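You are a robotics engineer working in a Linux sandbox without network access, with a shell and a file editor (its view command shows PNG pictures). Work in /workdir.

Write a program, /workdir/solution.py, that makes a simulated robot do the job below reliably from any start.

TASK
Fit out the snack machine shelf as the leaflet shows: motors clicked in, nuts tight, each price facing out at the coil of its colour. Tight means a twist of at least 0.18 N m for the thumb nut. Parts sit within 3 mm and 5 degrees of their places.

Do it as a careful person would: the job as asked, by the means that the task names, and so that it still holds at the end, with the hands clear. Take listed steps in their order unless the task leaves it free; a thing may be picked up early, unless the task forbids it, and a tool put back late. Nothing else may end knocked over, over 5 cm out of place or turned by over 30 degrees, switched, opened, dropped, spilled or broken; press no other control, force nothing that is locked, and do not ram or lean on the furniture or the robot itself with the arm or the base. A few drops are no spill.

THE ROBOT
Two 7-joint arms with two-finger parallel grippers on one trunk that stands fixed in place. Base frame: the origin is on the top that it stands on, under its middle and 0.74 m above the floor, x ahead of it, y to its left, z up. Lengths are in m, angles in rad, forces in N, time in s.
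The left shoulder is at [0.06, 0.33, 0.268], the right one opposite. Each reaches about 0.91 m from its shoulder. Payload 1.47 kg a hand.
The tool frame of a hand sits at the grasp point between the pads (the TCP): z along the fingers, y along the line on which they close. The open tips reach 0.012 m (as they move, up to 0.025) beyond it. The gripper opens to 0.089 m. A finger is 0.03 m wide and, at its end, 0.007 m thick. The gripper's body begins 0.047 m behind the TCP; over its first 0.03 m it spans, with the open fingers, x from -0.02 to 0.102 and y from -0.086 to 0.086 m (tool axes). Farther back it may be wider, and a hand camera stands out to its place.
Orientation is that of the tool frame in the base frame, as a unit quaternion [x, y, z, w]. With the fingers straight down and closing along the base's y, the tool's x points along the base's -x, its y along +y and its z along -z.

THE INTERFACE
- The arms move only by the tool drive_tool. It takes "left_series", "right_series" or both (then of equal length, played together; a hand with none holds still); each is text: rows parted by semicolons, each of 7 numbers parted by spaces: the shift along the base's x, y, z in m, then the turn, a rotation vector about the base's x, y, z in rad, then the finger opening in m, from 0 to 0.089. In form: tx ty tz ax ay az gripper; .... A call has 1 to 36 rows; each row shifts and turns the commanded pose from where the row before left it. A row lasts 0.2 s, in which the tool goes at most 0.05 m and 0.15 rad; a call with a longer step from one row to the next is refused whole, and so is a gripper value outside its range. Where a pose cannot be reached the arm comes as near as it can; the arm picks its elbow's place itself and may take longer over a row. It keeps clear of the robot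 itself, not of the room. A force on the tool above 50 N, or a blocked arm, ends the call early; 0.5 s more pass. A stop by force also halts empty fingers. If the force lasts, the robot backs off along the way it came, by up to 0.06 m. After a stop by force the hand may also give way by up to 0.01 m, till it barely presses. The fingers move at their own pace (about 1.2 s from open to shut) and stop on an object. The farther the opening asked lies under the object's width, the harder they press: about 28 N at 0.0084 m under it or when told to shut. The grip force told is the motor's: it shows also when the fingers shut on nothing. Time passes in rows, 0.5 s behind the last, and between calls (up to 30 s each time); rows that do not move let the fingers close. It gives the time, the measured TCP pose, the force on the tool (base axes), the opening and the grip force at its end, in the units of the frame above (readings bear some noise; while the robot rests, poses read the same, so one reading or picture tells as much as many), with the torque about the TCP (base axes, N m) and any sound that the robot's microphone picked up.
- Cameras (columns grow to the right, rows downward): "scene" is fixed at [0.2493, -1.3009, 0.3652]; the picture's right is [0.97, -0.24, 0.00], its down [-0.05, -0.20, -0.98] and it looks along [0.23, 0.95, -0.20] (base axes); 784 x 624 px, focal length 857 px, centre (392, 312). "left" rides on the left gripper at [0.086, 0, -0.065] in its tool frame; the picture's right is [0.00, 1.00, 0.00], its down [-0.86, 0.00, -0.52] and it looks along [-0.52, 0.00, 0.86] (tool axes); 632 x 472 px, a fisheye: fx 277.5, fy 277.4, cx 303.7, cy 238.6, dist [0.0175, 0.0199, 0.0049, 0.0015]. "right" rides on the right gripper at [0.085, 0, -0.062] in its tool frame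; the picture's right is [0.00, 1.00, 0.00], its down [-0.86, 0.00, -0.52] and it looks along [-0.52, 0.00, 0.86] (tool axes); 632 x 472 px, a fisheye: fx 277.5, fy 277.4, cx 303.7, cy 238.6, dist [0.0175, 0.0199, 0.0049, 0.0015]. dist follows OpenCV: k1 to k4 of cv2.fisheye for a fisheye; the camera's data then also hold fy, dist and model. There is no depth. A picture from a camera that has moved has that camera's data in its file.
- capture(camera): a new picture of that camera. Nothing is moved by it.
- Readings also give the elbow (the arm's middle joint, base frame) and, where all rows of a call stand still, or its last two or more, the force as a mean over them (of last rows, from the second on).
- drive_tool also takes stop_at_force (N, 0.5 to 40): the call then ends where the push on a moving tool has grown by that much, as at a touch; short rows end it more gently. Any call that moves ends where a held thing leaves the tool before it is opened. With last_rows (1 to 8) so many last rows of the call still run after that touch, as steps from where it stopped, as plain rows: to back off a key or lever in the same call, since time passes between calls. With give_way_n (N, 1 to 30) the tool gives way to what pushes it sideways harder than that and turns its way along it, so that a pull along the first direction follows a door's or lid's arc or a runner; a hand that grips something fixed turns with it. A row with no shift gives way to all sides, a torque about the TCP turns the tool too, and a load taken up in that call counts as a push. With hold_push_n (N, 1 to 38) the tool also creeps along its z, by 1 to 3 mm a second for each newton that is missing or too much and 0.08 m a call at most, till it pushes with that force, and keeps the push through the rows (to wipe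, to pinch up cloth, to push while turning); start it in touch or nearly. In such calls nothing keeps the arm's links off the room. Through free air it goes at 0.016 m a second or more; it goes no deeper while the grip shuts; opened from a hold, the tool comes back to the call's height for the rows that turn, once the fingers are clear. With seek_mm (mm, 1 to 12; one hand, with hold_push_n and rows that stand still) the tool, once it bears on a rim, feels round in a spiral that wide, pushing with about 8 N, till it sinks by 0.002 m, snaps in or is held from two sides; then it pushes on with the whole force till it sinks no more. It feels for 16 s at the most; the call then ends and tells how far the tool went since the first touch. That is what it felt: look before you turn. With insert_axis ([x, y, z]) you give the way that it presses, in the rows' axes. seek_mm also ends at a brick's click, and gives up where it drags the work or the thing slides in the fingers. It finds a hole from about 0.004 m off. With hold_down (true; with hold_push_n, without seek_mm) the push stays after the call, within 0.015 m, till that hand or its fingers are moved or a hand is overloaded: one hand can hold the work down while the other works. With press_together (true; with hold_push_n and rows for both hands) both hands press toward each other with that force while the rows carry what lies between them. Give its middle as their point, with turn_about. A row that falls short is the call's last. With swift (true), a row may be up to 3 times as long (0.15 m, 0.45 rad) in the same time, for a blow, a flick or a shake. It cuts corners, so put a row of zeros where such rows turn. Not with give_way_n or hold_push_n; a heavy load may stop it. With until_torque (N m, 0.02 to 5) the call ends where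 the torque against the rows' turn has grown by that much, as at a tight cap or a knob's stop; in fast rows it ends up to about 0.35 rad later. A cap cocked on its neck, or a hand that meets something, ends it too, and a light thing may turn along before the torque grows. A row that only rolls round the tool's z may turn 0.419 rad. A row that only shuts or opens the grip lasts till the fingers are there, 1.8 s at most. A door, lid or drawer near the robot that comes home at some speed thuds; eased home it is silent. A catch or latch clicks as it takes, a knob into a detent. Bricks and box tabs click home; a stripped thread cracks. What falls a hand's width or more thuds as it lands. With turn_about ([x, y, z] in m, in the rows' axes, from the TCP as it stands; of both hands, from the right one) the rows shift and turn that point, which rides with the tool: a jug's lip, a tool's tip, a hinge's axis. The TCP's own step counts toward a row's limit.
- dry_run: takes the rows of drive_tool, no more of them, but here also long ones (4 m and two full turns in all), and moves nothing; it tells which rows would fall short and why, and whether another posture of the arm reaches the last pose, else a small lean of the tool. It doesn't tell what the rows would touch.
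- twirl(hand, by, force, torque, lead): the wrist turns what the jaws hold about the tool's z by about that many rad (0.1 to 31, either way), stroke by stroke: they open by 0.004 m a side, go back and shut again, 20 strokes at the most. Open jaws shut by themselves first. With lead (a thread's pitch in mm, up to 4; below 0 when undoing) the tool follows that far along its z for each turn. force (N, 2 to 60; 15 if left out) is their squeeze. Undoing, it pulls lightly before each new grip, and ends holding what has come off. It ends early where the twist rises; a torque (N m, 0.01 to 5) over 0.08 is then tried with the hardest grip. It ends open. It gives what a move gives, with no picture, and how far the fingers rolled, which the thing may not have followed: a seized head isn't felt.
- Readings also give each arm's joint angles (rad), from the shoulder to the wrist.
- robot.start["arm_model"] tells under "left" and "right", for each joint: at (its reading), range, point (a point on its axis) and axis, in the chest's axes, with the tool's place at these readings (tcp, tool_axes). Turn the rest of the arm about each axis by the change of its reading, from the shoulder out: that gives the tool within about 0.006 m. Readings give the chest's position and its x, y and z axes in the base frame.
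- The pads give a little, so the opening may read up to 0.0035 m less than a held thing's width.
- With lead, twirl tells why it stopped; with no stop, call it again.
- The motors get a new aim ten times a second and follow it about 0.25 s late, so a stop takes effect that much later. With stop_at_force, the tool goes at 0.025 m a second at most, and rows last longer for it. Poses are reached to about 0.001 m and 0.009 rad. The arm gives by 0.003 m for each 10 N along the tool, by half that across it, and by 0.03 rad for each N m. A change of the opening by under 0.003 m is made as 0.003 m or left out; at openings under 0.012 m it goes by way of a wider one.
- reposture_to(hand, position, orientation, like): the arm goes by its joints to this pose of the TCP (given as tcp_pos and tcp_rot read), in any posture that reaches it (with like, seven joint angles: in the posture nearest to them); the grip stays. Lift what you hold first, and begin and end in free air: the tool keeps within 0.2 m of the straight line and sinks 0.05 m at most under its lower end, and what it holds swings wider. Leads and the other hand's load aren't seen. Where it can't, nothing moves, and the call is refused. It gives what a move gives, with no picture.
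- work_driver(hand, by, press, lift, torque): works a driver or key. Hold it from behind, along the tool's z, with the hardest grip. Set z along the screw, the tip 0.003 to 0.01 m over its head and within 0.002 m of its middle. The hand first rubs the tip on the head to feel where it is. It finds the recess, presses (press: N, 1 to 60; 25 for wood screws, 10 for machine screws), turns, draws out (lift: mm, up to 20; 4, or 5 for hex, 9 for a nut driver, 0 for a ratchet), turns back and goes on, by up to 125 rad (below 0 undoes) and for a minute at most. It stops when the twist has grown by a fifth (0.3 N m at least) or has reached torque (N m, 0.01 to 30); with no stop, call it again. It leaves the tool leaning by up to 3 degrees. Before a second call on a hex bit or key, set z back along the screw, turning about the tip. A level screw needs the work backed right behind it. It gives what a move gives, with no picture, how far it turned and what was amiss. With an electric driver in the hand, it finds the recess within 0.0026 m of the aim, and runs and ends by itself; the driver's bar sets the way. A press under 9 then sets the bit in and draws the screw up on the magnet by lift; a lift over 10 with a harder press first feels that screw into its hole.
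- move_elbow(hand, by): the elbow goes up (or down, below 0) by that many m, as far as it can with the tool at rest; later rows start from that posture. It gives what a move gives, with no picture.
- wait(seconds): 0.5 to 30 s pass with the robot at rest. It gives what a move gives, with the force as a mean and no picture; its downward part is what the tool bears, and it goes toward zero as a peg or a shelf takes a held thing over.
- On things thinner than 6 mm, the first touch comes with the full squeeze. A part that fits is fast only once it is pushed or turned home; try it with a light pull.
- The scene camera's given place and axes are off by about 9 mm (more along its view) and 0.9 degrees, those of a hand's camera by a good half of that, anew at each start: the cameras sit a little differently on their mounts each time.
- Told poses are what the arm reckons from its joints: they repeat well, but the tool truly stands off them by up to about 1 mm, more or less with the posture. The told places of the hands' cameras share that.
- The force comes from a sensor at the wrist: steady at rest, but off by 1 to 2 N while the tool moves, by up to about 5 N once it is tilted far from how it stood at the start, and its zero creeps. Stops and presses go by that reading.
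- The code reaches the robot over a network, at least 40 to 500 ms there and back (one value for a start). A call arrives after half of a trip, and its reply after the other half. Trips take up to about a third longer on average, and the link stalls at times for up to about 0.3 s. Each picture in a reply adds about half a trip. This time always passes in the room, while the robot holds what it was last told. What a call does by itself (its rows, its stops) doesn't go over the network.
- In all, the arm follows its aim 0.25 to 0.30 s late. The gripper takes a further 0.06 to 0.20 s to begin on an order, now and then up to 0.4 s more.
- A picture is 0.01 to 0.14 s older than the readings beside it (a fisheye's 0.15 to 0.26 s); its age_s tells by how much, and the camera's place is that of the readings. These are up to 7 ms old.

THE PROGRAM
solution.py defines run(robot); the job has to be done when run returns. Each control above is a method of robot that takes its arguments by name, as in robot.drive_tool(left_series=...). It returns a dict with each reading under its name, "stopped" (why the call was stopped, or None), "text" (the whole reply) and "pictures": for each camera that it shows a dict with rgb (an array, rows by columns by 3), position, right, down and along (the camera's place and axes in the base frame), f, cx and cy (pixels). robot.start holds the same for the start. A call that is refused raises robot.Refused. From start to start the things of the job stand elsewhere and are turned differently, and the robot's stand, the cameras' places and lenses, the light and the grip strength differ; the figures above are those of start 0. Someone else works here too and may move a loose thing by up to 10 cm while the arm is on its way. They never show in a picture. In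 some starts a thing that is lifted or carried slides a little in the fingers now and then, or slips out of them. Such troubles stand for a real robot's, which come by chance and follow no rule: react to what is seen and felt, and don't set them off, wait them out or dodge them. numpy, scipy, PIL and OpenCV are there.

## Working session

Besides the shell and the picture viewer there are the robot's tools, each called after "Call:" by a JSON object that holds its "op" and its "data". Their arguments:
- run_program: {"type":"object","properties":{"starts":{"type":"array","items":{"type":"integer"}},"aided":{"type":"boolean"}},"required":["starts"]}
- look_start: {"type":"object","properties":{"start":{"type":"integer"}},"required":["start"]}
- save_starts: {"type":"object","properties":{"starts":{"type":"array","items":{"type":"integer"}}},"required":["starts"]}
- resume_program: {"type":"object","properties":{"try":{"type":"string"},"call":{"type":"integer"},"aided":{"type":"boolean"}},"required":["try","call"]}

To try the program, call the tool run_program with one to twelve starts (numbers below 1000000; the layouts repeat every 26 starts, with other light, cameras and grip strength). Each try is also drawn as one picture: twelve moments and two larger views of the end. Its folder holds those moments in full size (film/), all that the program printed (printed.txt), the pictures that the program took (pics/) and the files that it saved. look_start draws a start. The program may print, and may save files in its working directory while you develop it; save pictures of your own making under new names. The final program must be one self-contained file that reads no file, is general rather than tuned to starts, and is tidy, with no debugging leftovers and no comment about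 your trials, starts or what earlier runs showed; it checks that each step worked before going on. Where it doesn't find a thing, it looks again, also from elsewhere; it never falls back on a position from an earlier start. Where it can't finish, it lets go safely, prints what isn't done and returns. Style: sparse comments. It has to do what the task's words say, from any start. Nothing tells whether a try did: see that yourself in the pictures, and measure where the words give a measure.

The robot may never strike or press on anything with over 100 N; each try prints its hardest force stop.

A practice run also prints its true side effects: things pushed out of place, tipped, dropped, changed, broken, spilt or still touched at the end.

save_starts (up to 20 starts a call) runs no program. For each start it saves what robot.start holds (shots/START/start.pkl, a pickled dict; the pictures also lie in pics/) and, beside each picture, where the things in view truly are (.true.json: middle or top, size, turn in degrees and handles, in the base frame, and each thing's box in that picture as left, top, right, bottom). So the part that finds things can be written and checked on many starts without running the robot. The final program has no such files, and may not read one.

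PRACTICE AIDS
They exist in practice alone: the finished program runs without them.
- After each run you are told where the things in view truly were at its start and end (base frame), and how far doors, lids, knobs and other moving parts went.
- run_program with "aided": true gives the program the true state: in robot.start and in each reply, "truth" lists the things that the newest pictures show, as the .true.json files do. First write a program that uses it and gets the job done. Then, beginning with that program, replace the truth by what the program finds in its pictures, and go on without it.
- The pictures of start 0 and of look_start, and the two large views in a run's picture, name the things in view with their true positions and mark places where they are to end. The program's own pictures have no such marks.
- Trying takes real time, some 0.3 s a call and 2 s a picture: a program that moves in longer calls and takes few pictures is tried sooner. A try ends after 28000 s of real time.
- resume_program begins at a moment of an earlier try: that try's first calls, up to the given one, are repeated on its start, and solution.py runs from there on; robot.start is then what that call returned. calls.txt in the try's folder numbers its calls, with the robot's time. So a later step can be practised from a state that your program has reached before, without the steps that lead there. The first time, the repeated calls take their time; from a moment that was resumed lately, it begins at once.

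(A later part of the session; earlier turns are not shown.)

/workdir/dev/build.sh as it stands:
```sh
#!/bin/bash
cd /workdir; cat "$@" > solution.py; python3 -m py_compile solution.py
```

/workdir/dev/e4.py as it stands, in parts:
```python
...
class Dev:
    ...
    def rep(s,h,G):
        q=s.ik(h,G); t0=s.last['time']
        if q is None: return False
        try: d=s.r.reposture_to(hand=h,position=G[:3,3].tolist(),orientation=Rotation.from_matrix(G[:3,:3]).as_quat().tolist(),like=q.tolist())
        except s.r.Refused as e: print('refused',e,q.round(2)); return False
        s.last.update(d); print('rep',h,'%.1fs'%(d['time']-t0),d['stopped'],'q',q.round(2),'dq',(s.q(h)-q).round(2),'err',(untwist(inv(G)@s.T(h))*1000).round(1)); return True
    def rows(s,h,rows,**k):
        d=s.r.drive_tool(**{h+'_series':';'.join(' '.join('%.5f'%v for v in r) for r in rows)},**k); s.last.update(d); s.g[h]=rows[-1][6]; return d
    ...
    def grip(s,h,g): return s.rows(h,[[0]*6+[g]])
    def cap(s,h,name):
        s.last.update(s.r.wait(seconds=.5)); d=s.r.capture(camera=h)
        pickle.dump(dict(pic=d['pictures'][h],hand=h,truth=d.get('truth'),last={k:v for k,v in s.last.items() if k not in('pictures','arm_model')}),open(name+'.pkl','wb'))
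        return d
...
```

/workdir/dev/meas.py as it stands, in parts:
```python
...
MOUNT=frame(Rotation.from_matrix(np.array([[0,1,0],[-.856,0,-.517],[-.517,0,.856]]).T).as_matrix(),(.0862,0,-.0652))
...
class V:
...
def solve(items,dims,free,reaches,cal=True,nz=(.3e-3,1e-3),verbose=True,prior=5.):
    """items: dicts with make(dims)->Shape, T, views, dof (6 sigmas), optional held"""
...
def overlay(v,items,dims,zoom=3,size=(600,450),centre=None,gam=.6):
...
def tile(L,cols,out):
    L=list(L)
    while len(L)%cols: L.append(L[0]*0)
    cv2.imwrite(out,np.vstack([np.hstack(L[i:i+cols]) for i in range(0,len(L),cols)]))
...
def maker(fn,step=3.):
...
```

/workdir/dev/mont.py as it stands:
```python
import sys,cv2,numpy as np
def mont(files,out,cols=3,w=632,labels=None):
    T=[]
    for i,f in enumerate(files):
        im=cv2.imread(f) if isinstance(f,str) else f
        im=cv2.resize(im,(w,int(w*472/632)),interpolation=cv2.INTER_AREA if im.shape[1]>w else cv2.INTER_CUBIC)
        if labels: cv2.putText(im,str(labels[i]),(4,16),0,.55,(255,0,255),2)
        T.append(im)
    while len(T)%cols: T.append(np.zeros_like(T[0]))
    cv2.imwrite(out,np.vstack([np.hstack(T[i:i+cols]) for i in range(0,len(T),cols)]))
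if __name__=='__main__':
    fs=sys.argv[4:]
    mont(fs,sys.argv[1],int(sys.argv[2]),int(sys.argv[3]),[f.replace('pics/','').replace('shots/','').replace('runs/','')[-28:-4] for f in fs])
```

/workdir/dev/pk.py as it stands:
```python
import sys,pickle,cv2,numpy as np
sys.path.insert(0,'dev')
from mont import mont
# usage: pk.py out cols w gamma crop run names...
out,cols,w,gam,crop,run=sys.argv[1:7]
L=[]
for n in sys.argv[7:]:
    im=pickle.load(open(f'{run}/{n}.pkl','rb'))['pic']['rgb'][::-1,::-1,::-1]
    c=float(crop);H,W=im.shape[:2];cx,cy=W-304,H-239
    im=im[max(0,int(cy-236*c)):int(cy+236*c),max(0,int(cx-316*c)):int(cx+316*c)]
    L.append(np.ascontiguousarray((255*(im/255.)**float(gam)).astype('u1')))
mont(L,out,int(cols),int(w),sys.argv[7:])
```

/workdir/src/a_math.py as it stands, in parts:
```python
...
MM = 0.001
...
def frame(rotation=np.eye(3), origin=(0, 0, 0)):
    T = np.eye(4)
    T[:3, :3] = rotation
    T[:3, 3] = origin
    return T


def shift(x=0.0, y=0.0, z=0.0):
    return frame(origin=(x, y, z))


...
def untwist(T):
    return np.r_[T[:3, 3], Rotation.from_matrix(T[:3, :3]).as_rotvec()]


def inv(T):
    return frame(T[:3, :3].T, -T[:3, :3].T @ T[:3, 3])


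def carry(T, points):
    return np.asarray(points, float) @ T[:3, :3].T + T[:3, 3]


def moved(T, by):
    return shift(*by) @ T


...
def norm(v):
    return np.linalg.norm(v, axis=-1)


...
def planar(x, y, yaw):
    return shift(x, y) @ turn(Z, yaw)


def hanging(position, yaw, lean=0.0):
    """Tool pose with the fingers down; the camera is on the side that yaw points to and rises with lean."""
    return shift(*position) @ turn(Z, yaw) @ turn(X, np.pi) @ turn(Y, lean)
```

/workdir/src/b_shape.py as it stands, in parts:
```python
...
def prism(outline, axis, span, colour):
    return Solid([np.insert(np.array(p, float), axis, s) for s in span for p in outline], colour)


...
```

View /workdir/v/b.png

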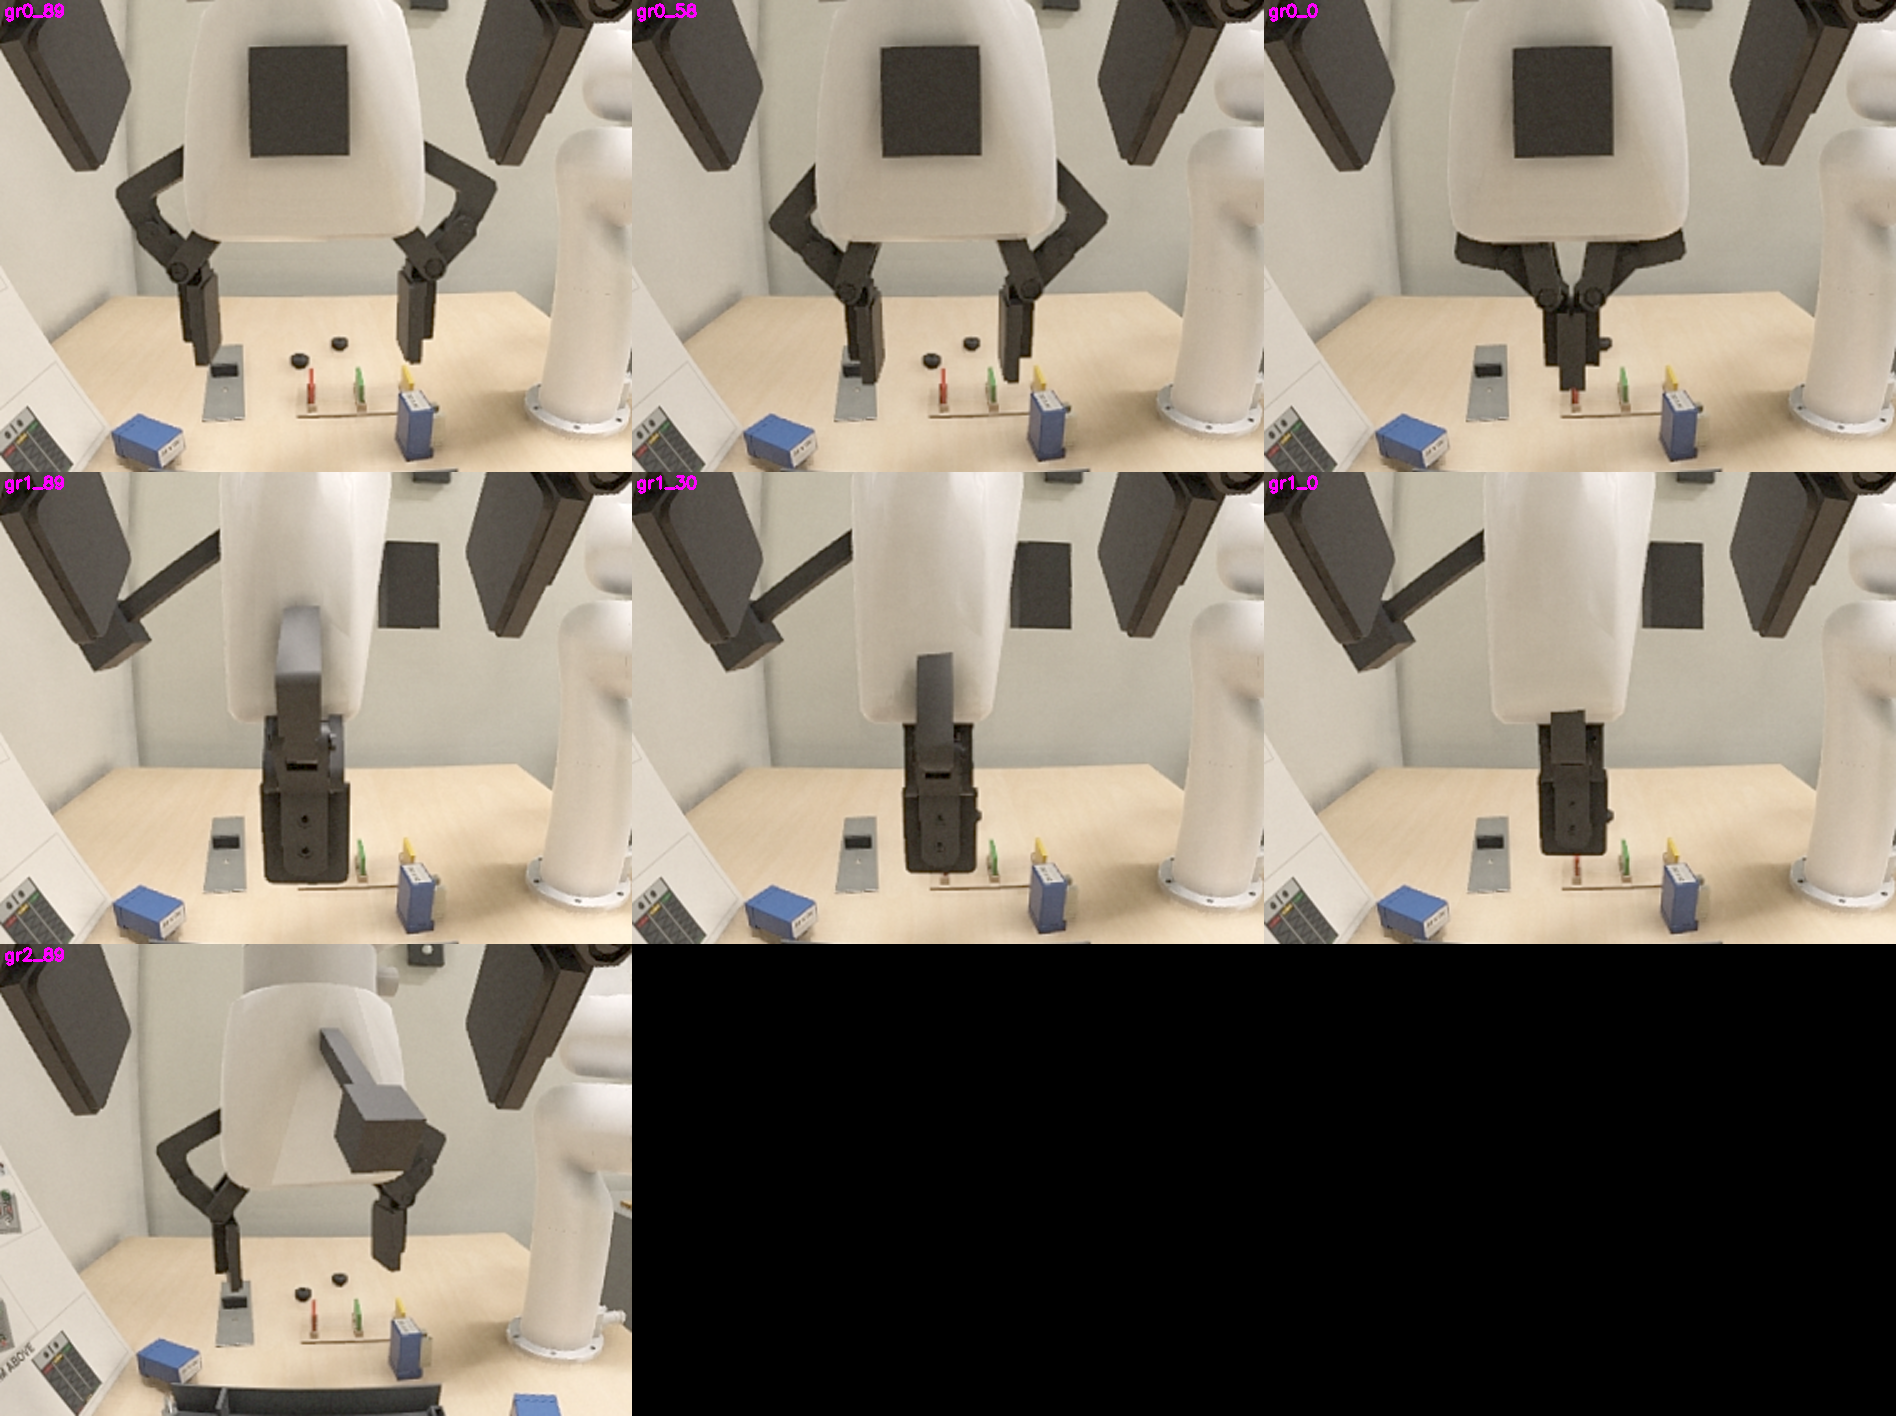

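```bash
cd /workdir; cat > dev/m6.py <<'E'
exec(open('/workdir/dev/m4.py').read().split("if __name__")[0])
def tipz(op): return 12+np.sqrt(55**2-(op/2-9)**2)-42.04
def fing(op):
    def fn(d):
        o=op/2+d.do; t=tipz(op)+d.dt; S=[]
        for s in(1,-1):
            S.append(prism([(a*(d.w-d.c),t) for a in(1,-1)]+[(a*d.w,t-d.c) for a in(1,-1)]+[(a*d.w,t-d.l) for a in(1,-1)],1,(s*o,s*(o+d.th)),0))
            S.append(prism([(a*(d.bw-d.bc),t-d.b0) for a in(1,-1)]+[(a*d.bw,t-d.b0-d.bc) for a in(1,-1)]+[(a*d.bw,t-d.l) for a in(1,-1)],1,(s*(o+d.th),s*(o+d.bt)),0))
        return S
    return fn
I=[]
for f in sorted(glob.glob('runs/00[78]_start20/own_*.pkl')):
    v=V(f); print(v.name,v.op)
    I.append(dict(make=maker(fing(v.op*1000),1.5),T=np.eye(4),views=[v],dof=[1e-4,1e-4,1e-4,0,0,0],held=lambda v:v.told@inv(MOUNT),mask=False,sil=True,only=lambda sh,i:sh.points[i,2]>sh.corners[:,2].max()-.026))
for f in sorted(glob.glob('runs/007_start20/gr*.pkl')):
    v=V(f); L=v.L; TT=frame(Rotation.from_quat(L['right_tcp_rot']).as_matrix(),L['right_tcp_pos'])
    I.append(dict(make=maker(fing(L['right_opening']*1000),1.5),T=np.eye(4),views=[v],dof=[1e-3,1e-3,1e-3,0,0,0],held=lambda v,TT=TT:TT,sil=True,only=lambda sh,i:sh.points[i,2]>sh.corners[:,2].max()-.026))
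dims=dict(do=0,dt=0,w=16,c=2,l=42,th=6.5,bw=8,bc=4,b0=6,bt=12)
solve(I,dims,[k for k in dims if k!='l'],[6,5,4,3,2,2,1.5],cal=False,prior=1.5)
for it in I: print(it['views'][0].name,(untwist(it['T'])*1000).round(2))
N={it['views'][0].name:it for it in I}
tile([overlay(N[n]['views'][0],[N[n]],dims,z,(620,450),c,.5) for n,z,c in(('own_left89',1.6,None),('own_left30',3.5,None),('own_right45',3,None),('gr0_58',6,None),('gr1_30',7,None),('gr2_89',4,None))],3,'v/a.png')
E
python3 dev/m6.py
```

```text
own_0 0.0
own_12 0.012
own_30 0.03
own_58 0.058
own_89 0.0888
own_left0 0.0
own_left12 0.012
own_left30 0.03
own_left45 0.0449
own_left58 0.058
own_left75 0.0747
own_left89 0.0888
own_right26 0.026
own_right45 0.0449
own_right5 0.004
own_right75 0.0747
n 3387 strong 0.84 median |r| 0.162 inl 0.9
do=0.23(0.03) dt=-0.56(0.14) w=15.63(0.08) c=2.13(0.21) th=6.73(0.06) bw=7.68(0.13) bc=3.75(0.55) b0=6.91(0.51) bt=13.63(0.07)
007_start20left [-5.39  6.41  2.5   1.9   5.05 10.18]
007_start20right [ 0.97 -4.78  1.87  2.35 -0.15 -5.37]
008_start20left [-5.39  6.41  2.5   1.9   5.05 10.18]
008_start20right [ 0.97 -4.78  1.87  2.35 -0.15 -5.37]
noise rms [0. 0. 0. 0. 0. 0.]
own_0 [-0. -0.  0.  0.  0. -0.]
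own_12 [0.06 0.12 0.06 0.   0.   0.  ]
own_30 [ 0.03  0.15  0.06 -0.    0.    0.  ]
own_58 [-0.01  0.15  0.13 -0.   -0.   -0.  ]
own_89 [ 0.16  0.15  0.05 -0.   -0.    0.  ]
own_left0 [-0.06 -0.01 -0.04 -0.   -0.    0.  ]
own_left12 [-0.02  0.19  0.   -0.   -0.    0.  ]
own_left30 [-0.04  0.13 -0.   -0.   -0.    0.  ]
own_left45 [ 0.06  0.14 -0.09 -0.    0.    0.  ]
own_left58 [-0.02  0.14 -0.07 -0.   -0.    0.  ]
own_left75 [ 0.13  0.09 -0.17  0.   -0.   -0.  ]
own_left89 [ 0.12  0.08 -0.16  0.   -0.   -0.  ]
own_right26 [ 0.04  0.15  0.1  -0.    0.    0.  ]
own_right45 [ 0.14  0.15  0.12 -0.    0.    0.  ]
own_right5 [ 0.05  0.23  0.05 -0.    0.   -0.  ]
own_right75 [ 0.27  0.16  0.01 -0.    0.    0.  ]
gr0_0 [ 0.51 -1.01 -0.48  0.    0.   -0.  ]
gr0_12 [ 0.93 -0.07 -0.8   0.    0.    0.  ]
gr0_30 [ 0.47 -0.07 -1.05 -0.   -0.    0.  ]
gr0_58 [ 0.8  -0.11 -0.63 -0.    0.    0.  ]
gr0_89 [ 0.02 -0.15 -0.84 -0.    0.   -0.  ]
gr1_0 [ 0.24 -0.01 -0.69 -0.    0.    0.  ]
gr1_12 [ 0.24 -0.33 -0.06 -0.   -0.   -0.  ]
gr1_30 [ 0.19 -0.64 -0.28  0.    0.   -0.  ]
gr1_58 [ 0.17 -0.76 -0.39 -0.   -0.   -0.  ]
gr1_89 [ 0.11 -1.3  -0.72  0.   -0.    0.  ]
gr2_89 [-0.05 -0.04 -0.94 -0.   -0.    0.  ]
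```

View /workdir/v/a.png

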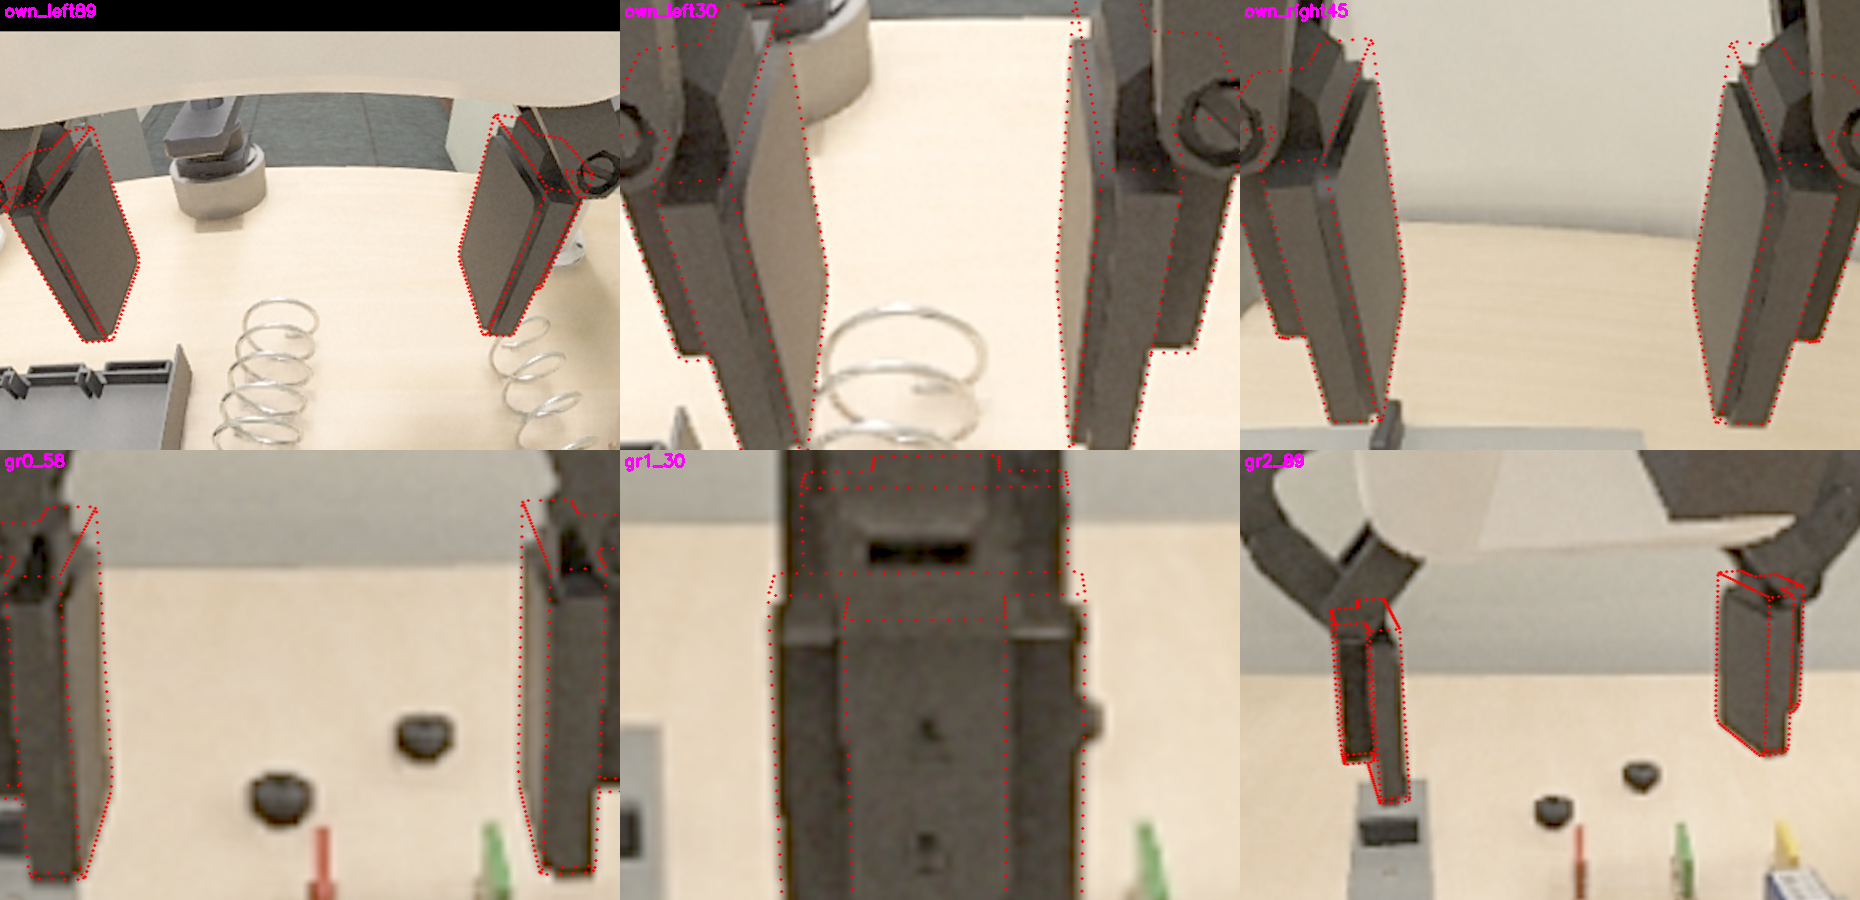

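```bash
cd /workdir; python3 dev/m4.py 2>&1 | grep -v -e noise -e start20 ; python3 -c "
import pickle,numpy as np
C,T7,T5,d=pickle.load(open('dev/m3.pkl','rb')); print(T7.round(5)); print({k:round(v,2) for k,v in d.items()})"; cat runs/008_start20/calls.txt | tail -3; ls runs/008_start20 | grep -v pkl
```

```text
== motor
n 2369 strong 0.72 median |r| 0.217 inl 0.77
fx=19.87(0.13) fy=13.10(0.15) fz=11.02(0.42) bx=19.69(0.08) by=13.04(0.10) h=56.72(0.24) kx=14.02(0.08) ky=-25.93(0.11) k0=9.58(0.48) k1=20.22(0.74) k2=43.25(0.32) ki=4.28(0.19) kc=-0.11(0.25) kd=3.00(2.00) lx=17.04(0.07) ly=10.02(0.07)
[ 264.1 -292.8    0. ] -82.8
== coil
n 3271 strong 0.9 median |r| 0.204 inl 0.85
af=54.25(0.13) zc=27.20(0.23) t=11.65(0.06) bx=3.89(0.06) bz=5.09(0.18) bl=27.98(0.14)
[372.5  60.6  -0. ] -96.5
[382.3 263.8  -0. ] -85.6
[528.9 193.6   0. ] 175.0
== div
n 4097 strong 0.87 median |r| 0.191 inl 0.88
l=90.02(0.12) h=55.52(0.13) cy=23.72(0.35) cz=35.47(0.32) t=1.83(0.02)
[375.4 379.5   8. ] -96.1
[370.7 335.8   8. ] -96.2
== tag
n 654 strong 0.9 median |r| 0.131 inl 0.96
x=22.84(0.11) t=2.43(0.06) h=31.62(0.21) lx=18.07(0.19) l0=14.15(0.34) l1=29.20(0.25)
[ 309.3 -386.6    5. ] -88.9
== cover
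n 1682 strong 0.86 median |r| 0.2 inl 0.85
x=104.24(0.21) y=24.10(0.06) t=0.51(0.20) hx=3.93(0.08) hy=17.62(0.15) hz=18.06(0.38) r=3.87(0.12) ox=36.29(0.17) oy=0.05(0.17)
[ 476.8 -449.7    0. ] -80.8
== nut
n 305 strong 0.74 median |r| 0.297 inl 0.76
r=12.35(0.13) h=15.59(0.34) ri=3.18(0.17)
[ 326.  -540.9   -0. ] 0.1
[[-6.2000e-04  1.0000e+00 -0.0000e+00  3.6853e-01]
 [-1.0000e+00 -6.2000e-04  0.0000e+00 -1.0040e-01]
 [ 0.0000e+00  0.0000e+00  1.0000e+00 -0.0000e+00]
 [ 0.0000e+00  0.0000e+00  0.0000e+00  1.0000e+00]]
{'xi': np.float64(108.25), 'xo': np.float64(111.04), 'yo': np.float64(124.54), 'hw': np.float64(36.95), 'fl': np.float64(5.44), 'ly': np.float64(124.53), 'lz': np.float64(16.89), 'fy': np.float64(-112.89), 'fz': np.float64(9.12), 'b0': np.float64(73.34), 'b1': np.float64(77.39), 'nz': np.float64(23.2), 'bz': np.float64(37.23), 'p': np.float64(72.03), 'nw': np.float64(6.06), 'pr': np.float64(2.7), 'px': np.float64(11.91), 'py': np.float64(105.12), 'pz': np.float64(12.11), 'ko': np.float64(26.47), 'kz': np.float64(20.23), 'ki': np.float64(23.51), 'kc': np.float64(1.08), 'kd': np.float64(2.5), 'ky': np.float64(-118.9), 'kh': np.float64(2.88), 'hr': np.float64(7.03), 'hy': np.float64(103.35), 'hz': np.float64(63.45), 'sr': np.float64(2.78), 'sz': np.float64(75.52), 'go': np.float64(5.33), 'e0': np.float64(-112.56), 'e1': np.float64(-108.95), 'gz': np.float64(29.16), 'g1': np.float64(-100.89), 'g0': np.float64(65.54), 'gi': np.float64(2.46), 'gc': np.float64(1.32), 'gd': np.float64(3.67)}
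230 351.5 s drive_tool
231 352.7 s wait
232 353.0 s capture
calls.txt
film
film.png
pics
printed.txt
solution.py
```

```bash
cd /workdir; cat > dev/x0.py <<'E'

np.set_printoptions(suppress=True,linewidth=200,precision=2)
def tip(op): return (11.5+np.sqrt(55**2-(op/2-9)**2)-42.04)
def P(x,y,a,z=0): return shift(0,0,z*MM)@planar(x*MM,y*MM,np.radians(a))
def G(x,y,ztip,yaw,op,lean=0): return hanging(np.array([x,y,ztip])*MM,np.radians(yaw),lean)@shift(0,0,-tip(op)*MM)
SH=P(368.53,-100.4,-90.04)
up=lambda T,d:moved(T,(0,0,d*MM))
PARK={'left':hanging((.3,.47,.33),0),'right':hanging((.28,-.55,.33),0)}
class X_(Dev):
    def show(s,h,d,tag=''):
        extra={k:v for k,v in d.items() if not k.startswith(('left_','right_','chest')) and k not in('text','pictures','truth','stopped','time')}
        print('  ',tag,'t=%.1f'%d['time'],d.get('stopped'),'shelf xyz',(carry(inv(SH),d[h+'_tcp_pos'])*1000).round(1),'F',d[h+'_wrist_force'],'M',d[h+'_moment'],'op',d[h+'_opening'],d[h+'_grip_force'],extra)
    def to(s,h,Gl,g=None,step=.03,tag='',**k):
        T=s.T(h); dp=Gl[:3,3]-T[:3,3]; dr=Rotation.from_matrix(Gl[:3,:3]@T[:3,:3].T).as_rotvec(); g=s.g[h] if g is None else g
        n=int(min(36,max(1,np.ceil(norm(dp)/step),np.ceil(norm(dr)/.1))))
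        d=s.rows(h,[[*dp/n,*dr/n,g]]*n,**k); s.show(h,d,tag); return d
    def jaw(s,h,g): d=s.grip(h,g*MM); s.show(h,d,'jaw'); return d
    def truth(s,h,names):
        d=s.r.capture(camera=h)
        for t in d['truth']:
            if any(n in t['name'] for n in names): print('    T',t['name'],t['centre'],'in shelf',(carry(inv(SH),t['centre'])*1000).round(1),t['yaw'],t['tilt'],t['foot_top_z'])
E
cat > dev/x1.py <<'E'
def run(robot):
    b=X_(robot)
    b.rep('right',PARK['right']); h='left'
    for i,(D,x) in enumerate(((P(370.7,335.8,-96.2,8),36),(P(375.4,379.5,-96.1,8),-36))):
        g=G(0,0,34,90,4)
        b.jaw(h,24); b.rep(h,up(D@g,70)); b.to(h,up(D@g,40)); b.cap(h,'d%d_pre'%i); b.to(h,D@g,tag='at'); b.jaw(h,0); b.cap(h,'d%d_grasp'%i)
        b.to(h,up(D@g,30),step=.01,tag='lift'); b.to(h,up(D@g,110)); b.show(h,robot.wait(seconds=.6),'wait'); b.cap(h,'d%d_up'%i)
        goal=SH@P(x,-17.8,0,5.3)@g
        b.rep(h,up(goal,110)); b.to(h,up(goal,45),tag='hover'); b.to(h,up(goal,38),tag='hover'); b.cap(h,'d%d_hover'%i)
        d=b.to(h,up(goal,-3),step=.004,tag='down',stop_at_force=5); print(d['text']); b.cap(h,'d%d_down'%i)
        b.jaw(h,20); b.to(h,up(goal,100)); b.truth(h,['divider','shelf'])
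    b.rep(h,PARK[h]); h='right'
    M=P(264.1,-292.8,-82.8); g=G(0,0,46,0,26)
    b.jaw(h,46); b.rep(h,up(M@g,60)); b.cap(h,'m_pre'); b.to(h,M@g); b.jaw(h,0); b.cap(h,'m_grasp'); b.to(h,up(M@g,110)); b.show(h,robot.wait(seconds=.6),'wait')
    goal=SH@P(0,105.1,0,5.3)@g
    b.rep(h,up(goal,110)); b.to(h,up(goal,15)); b.to(h,up(goal,12)); b.cap(h,'m_hover')
    d=b.to(h,up(goal,-3),step=.003,tag='down',stop_at_force=4); b.cap(h,'m_touch')
    for f in(8,12,12):
        d=b.to(h,up(b.T(h),-8),step=.002,tag='press',stop_at_force=f); print(d['text'][-200:])
    b.cap(h,'m_down'); b.jaw(h,36); b.to(h,up(goal,100)); b.truth(h,['motor','shelf'])
E
bash dev/build.sh src/a_math.py src/c_kin.py dev/e4.py dev/x0.py dev/x1.py
```

```text
(no output)
```

Call:
{"op": "run_program", "data": {"starts": [20], "aided": true}}

```text
start 20: the program ran to its end; ended at 109 s after 78 calls; force stops 0; side effects: none; picture: runs/009_start20/film.png
truly, at the start (base frame, m): snack machine shelf middle [0.37, -0.1, 0.039], turned -90.0 degrees; lane divider middle [0.375, 0.38, 0.036], turned -96.0 degrees; lane divider middle [0.37, 0.337, 0.036], turned -96.0 degrees; red snack coil middle [0.535, 0.263, 0.028], turned 175.0 degrees; red price tag middle [0.365, -0.385, 0.021], turned -89.0 degrees; yellow snack coil middle [0.313, 0.259, 0.028], turned -86.0 degrees; yellow price tag middle [0.255, -0.387, 0.021], turned -89.0 degrees; green snack coil middle [0.304, 0.069, 0.028], turned -96.0 degrees; green price tag middle [0.31, -0.386, 0.021], turned -89.0 degrees; motor cover middle [0.477, -0.449, 0.011], turned -81.0 degrees; coil motor middle [0.171, -0.149, 0.02], turned 164.0 degrees; coil motor middle [0.258, -0.293, 0.029], turned -83.0 degrees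; coil motor middle [0.516, -0.264, 0.02], turned -113.0 degrees; thumb nut middle [0.326, -0.54, 0.008], turned 70.0 degrees; thumb nut middle [0.382, -0.484, 0.008], turned 155.0 degrees; leaflet middle [0.674, -0.1, 0.133], turned -90.0 degrees
truly, at the end (base frame, m): snack machine shelf middle [0.37, -0.1, 0.039], turned -90.0 degrees; lane divider middle [0.351, -0.064, 0.034], turned -90.0 degrees; lane divider middle [0.351, -0.136, 0.034], turned -90.0 degrees; red snack coil middle [0.535, 0.263, 0.028], turned 175.0 degrees; red price tag middle [0.365, -0.385, 0.021], turned -89.0 degrees; yellow snack coil middle [0.313, 0.259, 0.028], turned -86.0 degrees; yellow price tag middle [0.255, -0.387, 0.021], turned -89.0 degrees; green snack coil middle [0.304, 0.069, 0.028], turned -96.0 degrees; green price tag middle [0.31, -0.386, 0.021], turned -89.0 degrees; motor cover middle [0.477, -0.449, 0.011], turned -81.0 degrees; coil motor middle [0.171, -0.149, 0.02], turned 164.0 degrees; coil motor middle [0.465, -0.1, 0.042], turned -90.0 degrees; coil motor middle [0.516, -0.264, 0.02], turned -113.0 degrees; thumb nut middle [0.326, -0.54, 0.008], turned 70.0 degrees; thumb nut middle [0.382, -0.484, 0.008], turned 155.0 degrees; leaflet middle [0.674, -0.1, 0.133], turned -90.0 degrees
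 much as was asked; the commanded pose now lies on the row's line, as far along as the tool got"}
.0], [0.0, 1.0, 0.0], [0.0, 0.0, 1.0]]
stopped in row 4 (right hand): the force on the tool changed by as much as was asked; the commanded pose now lies on the row's line, as far along as the tool got
   press t=102.4 stopped in row 5 (right hand): the force on the tool changed by as much as was asked; the commanded pose now lies on the row's line, as far along as the tool got shelf xyz [  0.  105.3  84.4] F [2.5, -0.1, 0.8] M [0.01, -0.18, -0.01] op 0.0241 27.8 {"right joints allow a turn about the tool's z of": [1.047, -5.76], 'stopped in row 5 (right hand)': "the force on the tool changed by as much as was asked; the commanded pose now lies on the row's line, as far along as the tool got"}
.0], [0.0, 1.0, 0.0], [0.0, 0.0, 1.0]]
stopped in row 5 (right hand): the force on the tool changed by as much as was asked; the commanded pose now lies on the row's line, as far along as the tool got
   press t=104.3 stopped in row 5 (right hand): the force on the tool changed by as much as was asked; the commanded pose now lies on the row's line, as far along as the tool got shelf xyz [  0.1 105.2  84.4] F [2.7, 0.0, 0.8] M [0.04, -0.2, -0.03] op 0.0241 28.0 {"right joints allow a turn about the tool's z of": [1.047, -5.76], 'stopped in row 5 (right hand)': "the force on the tool changed by as much as was asked; the commanded pose now lies on the row's line, as far along as the tool got"}
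.0], [0.0, 1.0, 0.0], [0.0, 0.0, 1.0]]
stopped in row 5 (right hand): the force on the tool changed by as much as was asked; the commanded pose now lies on the row's line, as far along as the tool got
   jaw t=107.1 None shelf xyz [  0.3 104.3  84. ] F [-0.2, -0.5, 0.3] M [0.07, -0.04, 0.0] op 0.0364 0.0 {"right joints allow a turn about the tool's z of": [1.047, -5.76]}
    t=108.8 None shelf xyz [  0.5 104.6 175.5] F [-0.6, -0.2, 0.1] M [0.03, -0.1, 0.01] op 0.0364 0.1 {"right joints allow a turn about the tool's z of": [0.873, -5.061]}
    T snack machine shelf [0.37, -0.1, 0.039] in shelf [-0.4  1.5 39. ] -90.0 0 [0.0, 0.077]
    T motor cover [0.477, -0.449, 0.011] in shelf [348.5 108.7  11. ] -81.0 0 [0.0, 0.021]
    T coil motor [0.171, -0.149, 0.02] in shelf [  48.7 -197.5   20. ] 164.0 90 [0.0, 0.039]
    T coil motor [0.465, -0.1, 0.042] in shelf [-0.5 96.5 42. ] -90.0 0 [0.014, 0.071]
    T coil motor [0.516, -0.264, 0.02] in shelf [163.5 147.6  20. ] -113.0 90 [0.0, 0.039]
```

```bash
cd /workdir; sed -i 's/extra={k:v for k,v in d.items() if not k.startswith((.left_.,.right_.,.chest.))/extra={k:v for k,v in d.items() if not k.startswith(("left","right","chest","stopped"))/; s/d.get(.stopped.),.shelf xyz./(d.get("stopped") or "")[:60],"shelf xyz"/' dev/x0.py; cut -c1-230 runs/009_start20/printed.txt | sed 's/{"left joints.*//; s/{"right joints.*//' | grep -v '^right_\|^left_\|^chest'; python3 dev/pk.py v/a.png 3 632 0.7 1 runs/009_start20 d0_pre d0_grasp d0_hover d1_hover d1_down m_pre m_grasp m_hover m_down
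```

```text
rep right 3.2s None q [-0.79 -0.57  0.    2.27 -0.    1.45 -0.79] dq [ 0.03  0.   -0.02 -0.   -0.01  0.    0.02] err [-0.2 -0.2  0.3  0.  -4.   4. ]
   jaw t=5.2 None shelf xyz [-70.1  92.7 271.3] F [0.0, -0.1, 0.0] M [0.01, 0.0, 0.0] op 0.0237 0.0 
rep left 3.6s None q [-0.02 -0.41  0.    2.73 -0.    0.83 -0.13] dq [-0.01 -0.    0.01 -0.    0.   -0.   -0.  ] err [-0.1 -0.1  0.3  2.  -0.1 -0.2]
    t=9.8 None shelf xyz [-436.4    2.   106.3] F [-0.1, 0.0, 0.0] M [-0.01, 0.0, -0.01] op 0.0237 0.1 
   at t=12.6 None shelf xyz [-435.7    2.1   65.9] F [0.0, 0.2, 0.2] M [-0.02, 0.0, -0.01] op 0.0237 0.1 
   jaw t=14.2 None shelf xyz [-435.9    2.    65.8] F [0.0, 0.2, 0.2] M [-0.01, 0.0, -0.01] op 0.004 25.3 
   lift t=17.5 None shelf xyz [-435.9    2.    96.6] F [0.3, 0.1, -0.3] M [-0.03, 0.05, -0.01] op 0.004 26.0 
    t=18.9 None shelf xyz [-436.6    1.3  176. ] F [0.1, -0.1, -0.4] M [0.02, 0.02, -0.01] op 0.004 25.6 
   wait t=20.3 None shelf xyz [-436.7    1.5  175.7] F [-0.2, -0.1, -0.6] M [0.0, -0.01, -0.01] op 0.004 25.7 {}
rep left 3.5s None q [ 1.01  0.31  0.    1.8  -0.    1.03  1.01] dq [-0.02 -0.    0.02  0.   -0.01 -0.    0.  ] err [ 0.4 -0.7  0.2  2.   4.   5.3]
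   hover t=27.2 None shelf xyz [ 36.9 -18.4 108.6] F [0.1, 0.0, -0.3] M [-0.02, 0.03, -0.01] op 0.004 25.9 
   hover t=28.2 None shelf xyz [ 35.9 -17.2 101.4] F [0.0, 0.3, -0.2] M [-0.07, -0.01, -0.01] op 0.004 25.9 
   down t=33.1 stopped in row 11 (left hand): the force on the tool changed by as much as was asked; the commanded pose now lies on the row's line, as far along as the tool got shelf xyz [ 35.5 -17.8  64. ] F [-0.5, 0.6, 0.6] M [-
time: 33.1
left joints allow a turn about the tool's z of: [4.712, -2.618]
stopped in row 11 (left hand): the force on the tool changed by as much as was asked; the commanded pose now lies on the row's line, as far along as the tool got
   jaw t=36.1 None shelf xyz [ 36.4 -17.5  63.9] F [-0.2, 0.1, -0.2] M [-0.03, -0.02, -0.01] op 0.02 0.0 
    t=37.7 None shelf xyz [ 35.  -17.6 163.3] F [0.2, 0.0, 0.0] M [-0.01, 0.04, 0.0] op 0.02 0.0 
    T snack machine shelf [0.37, -0.1, 0.039] in shelf [-0.4  1.5 39. ] -90.0 0 [0.0, 0.077]
    T lane divider [0.375, 0.38, 0.036] in shelf [-480.4    6.1   36. ] -96.0 0 [0.008, 0.064]
    T lane divider [0.351, -0.136, 0.034] in shelf [ 35.6 -17.5  34. ] -90.0 0 [0.006, 0.062]
   jaw t=39.1 None shelf xyz [ 35.2 -17.5 163.3] F [0.0, 0.1, -0.1] M [-0.02, 0.0, -0.01] op 0.0241 0.0 
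rep left 2.7s None q [-0.15 -0.38  0.    2.7  -0.    0.82 -0.26] dq [ 0.01 -0.   -0.01  0.   -0.    0.    0.  ] err [-0.5 -0.  -0.2  0.   0.  -2.5]
    t=43.0 None shelf xyz [-479.9    6.8  106.2] F [-0.1, -0.1, 0.2] M [0.02, -0.01, -0.01] op 0.0241 0.1 
   at t=45.8 None shelf xyz [-479.9    6.8   65.7] F [-0.5, 0.0, 0.0] M [-0.02, -0.06, -0.01] op 0.0241 0.0 
   jaw t=47.4 None shelf xyz [-479.9    6.8   65.8] F [-0.3, 0.0, 0.1] M [-0.03, -0.05, -0.01] op 0.004 25.5 
   lift t=50.7 None shelf xyz [-479.9    6.3   96.4] F [-0.1, 0.3, -0.7] M [-0.05, -0.01, 0.0] op 0.004 25.8 
    t=52.1 None shelf xyz [-479.8    6.5  175.7] F [0.1, -0.2, -0.4] M [0.02, 0.0, -0.01] op 0.004 25.1 
   wait t=53.5 None shelf xyz [-479.9    6.7  175.5] F [-0.1, 0.1, -0.5] M [-0.02, -0.01, -0.01] op 0.004 25.5 {}
rep left 3.6s None q [ 0.94  0.13  0.    2.05 -0.    0.96  0.94] dq [-0.04  0.    0.04 -0.   -0.01  0.   -0.  ] err [ 0.7 -0.9  0.3  2.  -2.   1.3]
   hover t=60.5 None shelf xyz [-34.8 -18.4 108.6] F [0.0, 0.2, -0.5] M [-0.05, 0.01, 0.0] op 0.004 25.7 
   hover t=61.5 None shelf xyz [-36.5 -17.5 102. ] F [-0.1, 0.1, -0.4] M [-0.03, 0.0, 0.0] op 0.004 25.7 
   down t=66.3 stopped in row 11 (left hand): the force on the tool changed by as much as was asked; the commanded pose now lies on the row's line, as far along as the tool got shelf xyz [-36.2 -17.7  63.8] F [-0.3, 1.4, 0.7] M [0
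time: 66.3
left joints allow a turn about the tool's z of: [4.712, -2.793]
stopped in row 11 (left hand): the force on the tool changed by as much as was asked; the commanded pose now lies on the row's line, as far along as the tool got
   jaw t=69.4 None shelf xyz [-35.6 -17.4  63.7] F [-0.3, 0.2, 0.0] M [-0.04, -0.03, -0.01] op 0.02 0.1 
    t=71.0 None shelf xyz [-35.7 -18.7 163.3] F [-0.2, 0.2, -0.2] M [-0.03, -0.02, -0.01] op 0.02 0.2 
    T snack machine shelf [0.37, -0.1, 0.039] in shelf [-0.4  1.5 39. ] -90.0 0 [0.0, 0.077]
    T lane divider [0.351, -0.064, 0.034] in shelf [-36.4 -17.6  34. ] -90.0 0 [0.006, 0.062]
    T lane divider [0.351, -0.136, 0.034] in shelf [ 35.6 -17.5  34. ] -90.0 0 [0.006, 0.062]
rep left 3.2s None q [-0.53 -0.69  0.    2.34 -0.    1.49 -0.53] dq [ 0.02  0.   -0.02 -0.   -0.01  0.    0.01] err [-0.5 -0.2 -0.5 -4.   0.  -2. ]
   jaw t=75.8 None shelf xyz [449.2 -88.2 329.8] F [0.1, 0.2, 0.4] M [-0.02, 0.01, 0.0] op 0.0464 0.1 
rep right 3.7s None q [ 0.18 -0.93  0.    3.04 -0.    1.03  1.63] dq [-0.02  0.01  0.02 -0.    0.02 -0.   -0.03] err [ 0.1  0.1  0.1 -4.1 -1.7 -6. ]
    t=82.5 None shelf xyz [ 192.7 -104.2   70.1] F [-0.1, -0.1, 0.6] M [0.02, -0.02, 0.0] op 0.0464 0.0 
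   jaw t=84.4 None shelf xyz [ 192.7 -104.3   70.3] F [0.1, -0.2, 1.1] M [0.02, -0.01, 0.0] op 0.0241 27.9 
    t=87.6 None shelf xyz [ 192.1 -104.5  179.5] F [-0.3, -0.1, -0.5] M [0.02, -0.07, 0.0] op 0.0241 27.6 
   wait t=89.0 None shelf xyz [ 192.  -104.5  180.3] F [-0.2, -0.1, -0.4] M [0.02, -0.06, 0.0] op 0.0241 27.7 {}
rep right 3.7s None q [0.51 0.06 0.   2.1  0.   0.98 2.08] dq [-0.06  0.    0.06 -0.   -0.01 -0.    0.  ] err [-0.1 -0.3 -0.3  2.8 -0.  -3.5]
    t=93.0 None shelf xyz [  0.1 105.4  89.3] F [1.9, -0.6, -1.0] M [-0.01, -0.19, 0.05] op 0.0241 28.1 
    t=94.0 None shelf xyz [ -0.1 105.4  89.2] F [2.2, 0.2, -0.2] M [0.07, -0.22, -0.05] op 0.0241 28.0 
   down t=97.2 stopped in row 4 (right hand): the force on the tool changed by as much as was asked; the commanded pose now lies on the row's line, as far along as the tool got shelf xyz [  0.1 105.3  84.4] F [0.6, -0.4, 1.4] M [0
   press t=100.5 stopped in row 4 (right hand): the force on the tool changed by as much as was asked; the commanded pose now lies on the row's line, as far along as the tool got shelf xyz [  0.  105.3  84.4] F [2.3, 0.1, 0.4] M [
.0], [0.0, 1.0, 0.0], [0.0, 0.0, 1.0]]
stopped in row 4 (right hand): the force on the tool changed by as much as was asked; the commanded pose now lies on the row's line, as far along as the tool got
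   press t=102.4 stopped in row 5 (right hand): the force on the tool changed by as much as was asked; the commanded pose now lies on the row's line, as far along as the tool got shelf xyz [  0.  105.3  84.4] F [2.5, -0.1, 0.8] M 
.0], [0.0, 1.0, 0.0], [0.0, 0.0, 1.0]]
stopped in row 5 (right hand): the force on the tool changed by as much as was asked; the commanded pose now lies on the row's line, as far along as the tool got
   press t=104.3 stopped in row 5 (right hand): the force on the tool changed by as much as was asked; the commanded pose now lies on the row's line, as far along as the tool got shelf xyz [  0.1 105.2  84.4] F [2.7, 0.0, 0.8] M [
.0], [0.0, 1.0, 0.0], [0.0, 0.0, 1.0]]
stopped in row 5 (right hand): the force on the tool changed by as much as was asked; the commanded pose now lies on the row's line, as far along as the tool got
   jaw t=107.1 None shelf xyz [  0.3 104.3  84. ] F [-0.2, -0.5, 0.3] M [0.07, -0.04, 0.0] op 0.0364 0.0 
    t=108.8 None shelf xyz [  0.5 104.6 175.5] F [-0.6, -0.2, 0.1] M [0.03, -0.1, 0.01] op 0.0364 0.1 
    T snack machine shelf [0.37, -0.1, 0.039] in shelf [-0.4  1.5 39. ] -90.0 0 [0.0, 0.077]
    T motor cover [0.477, -0.449, 0.011] in shelf [348.5 108.7  11. ] -81.0 0 [0.0, 0.021]
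    T coil motor [0.171, -0.149, 0.02] in shelf [  48.7 -197.5   20. ] 164.0 90 [0.0, 0.039]
    T coil motor [0.465, -0.1, 0.042] in shelf [-0.5 96.5 42. ] -90.0 0 [0.014, 0.071]
    T coil motor [0.516, -0.264, 0.02] in shelf [163.5 147.6  20. ] -113.0 90 [0.0, 0.039]
```

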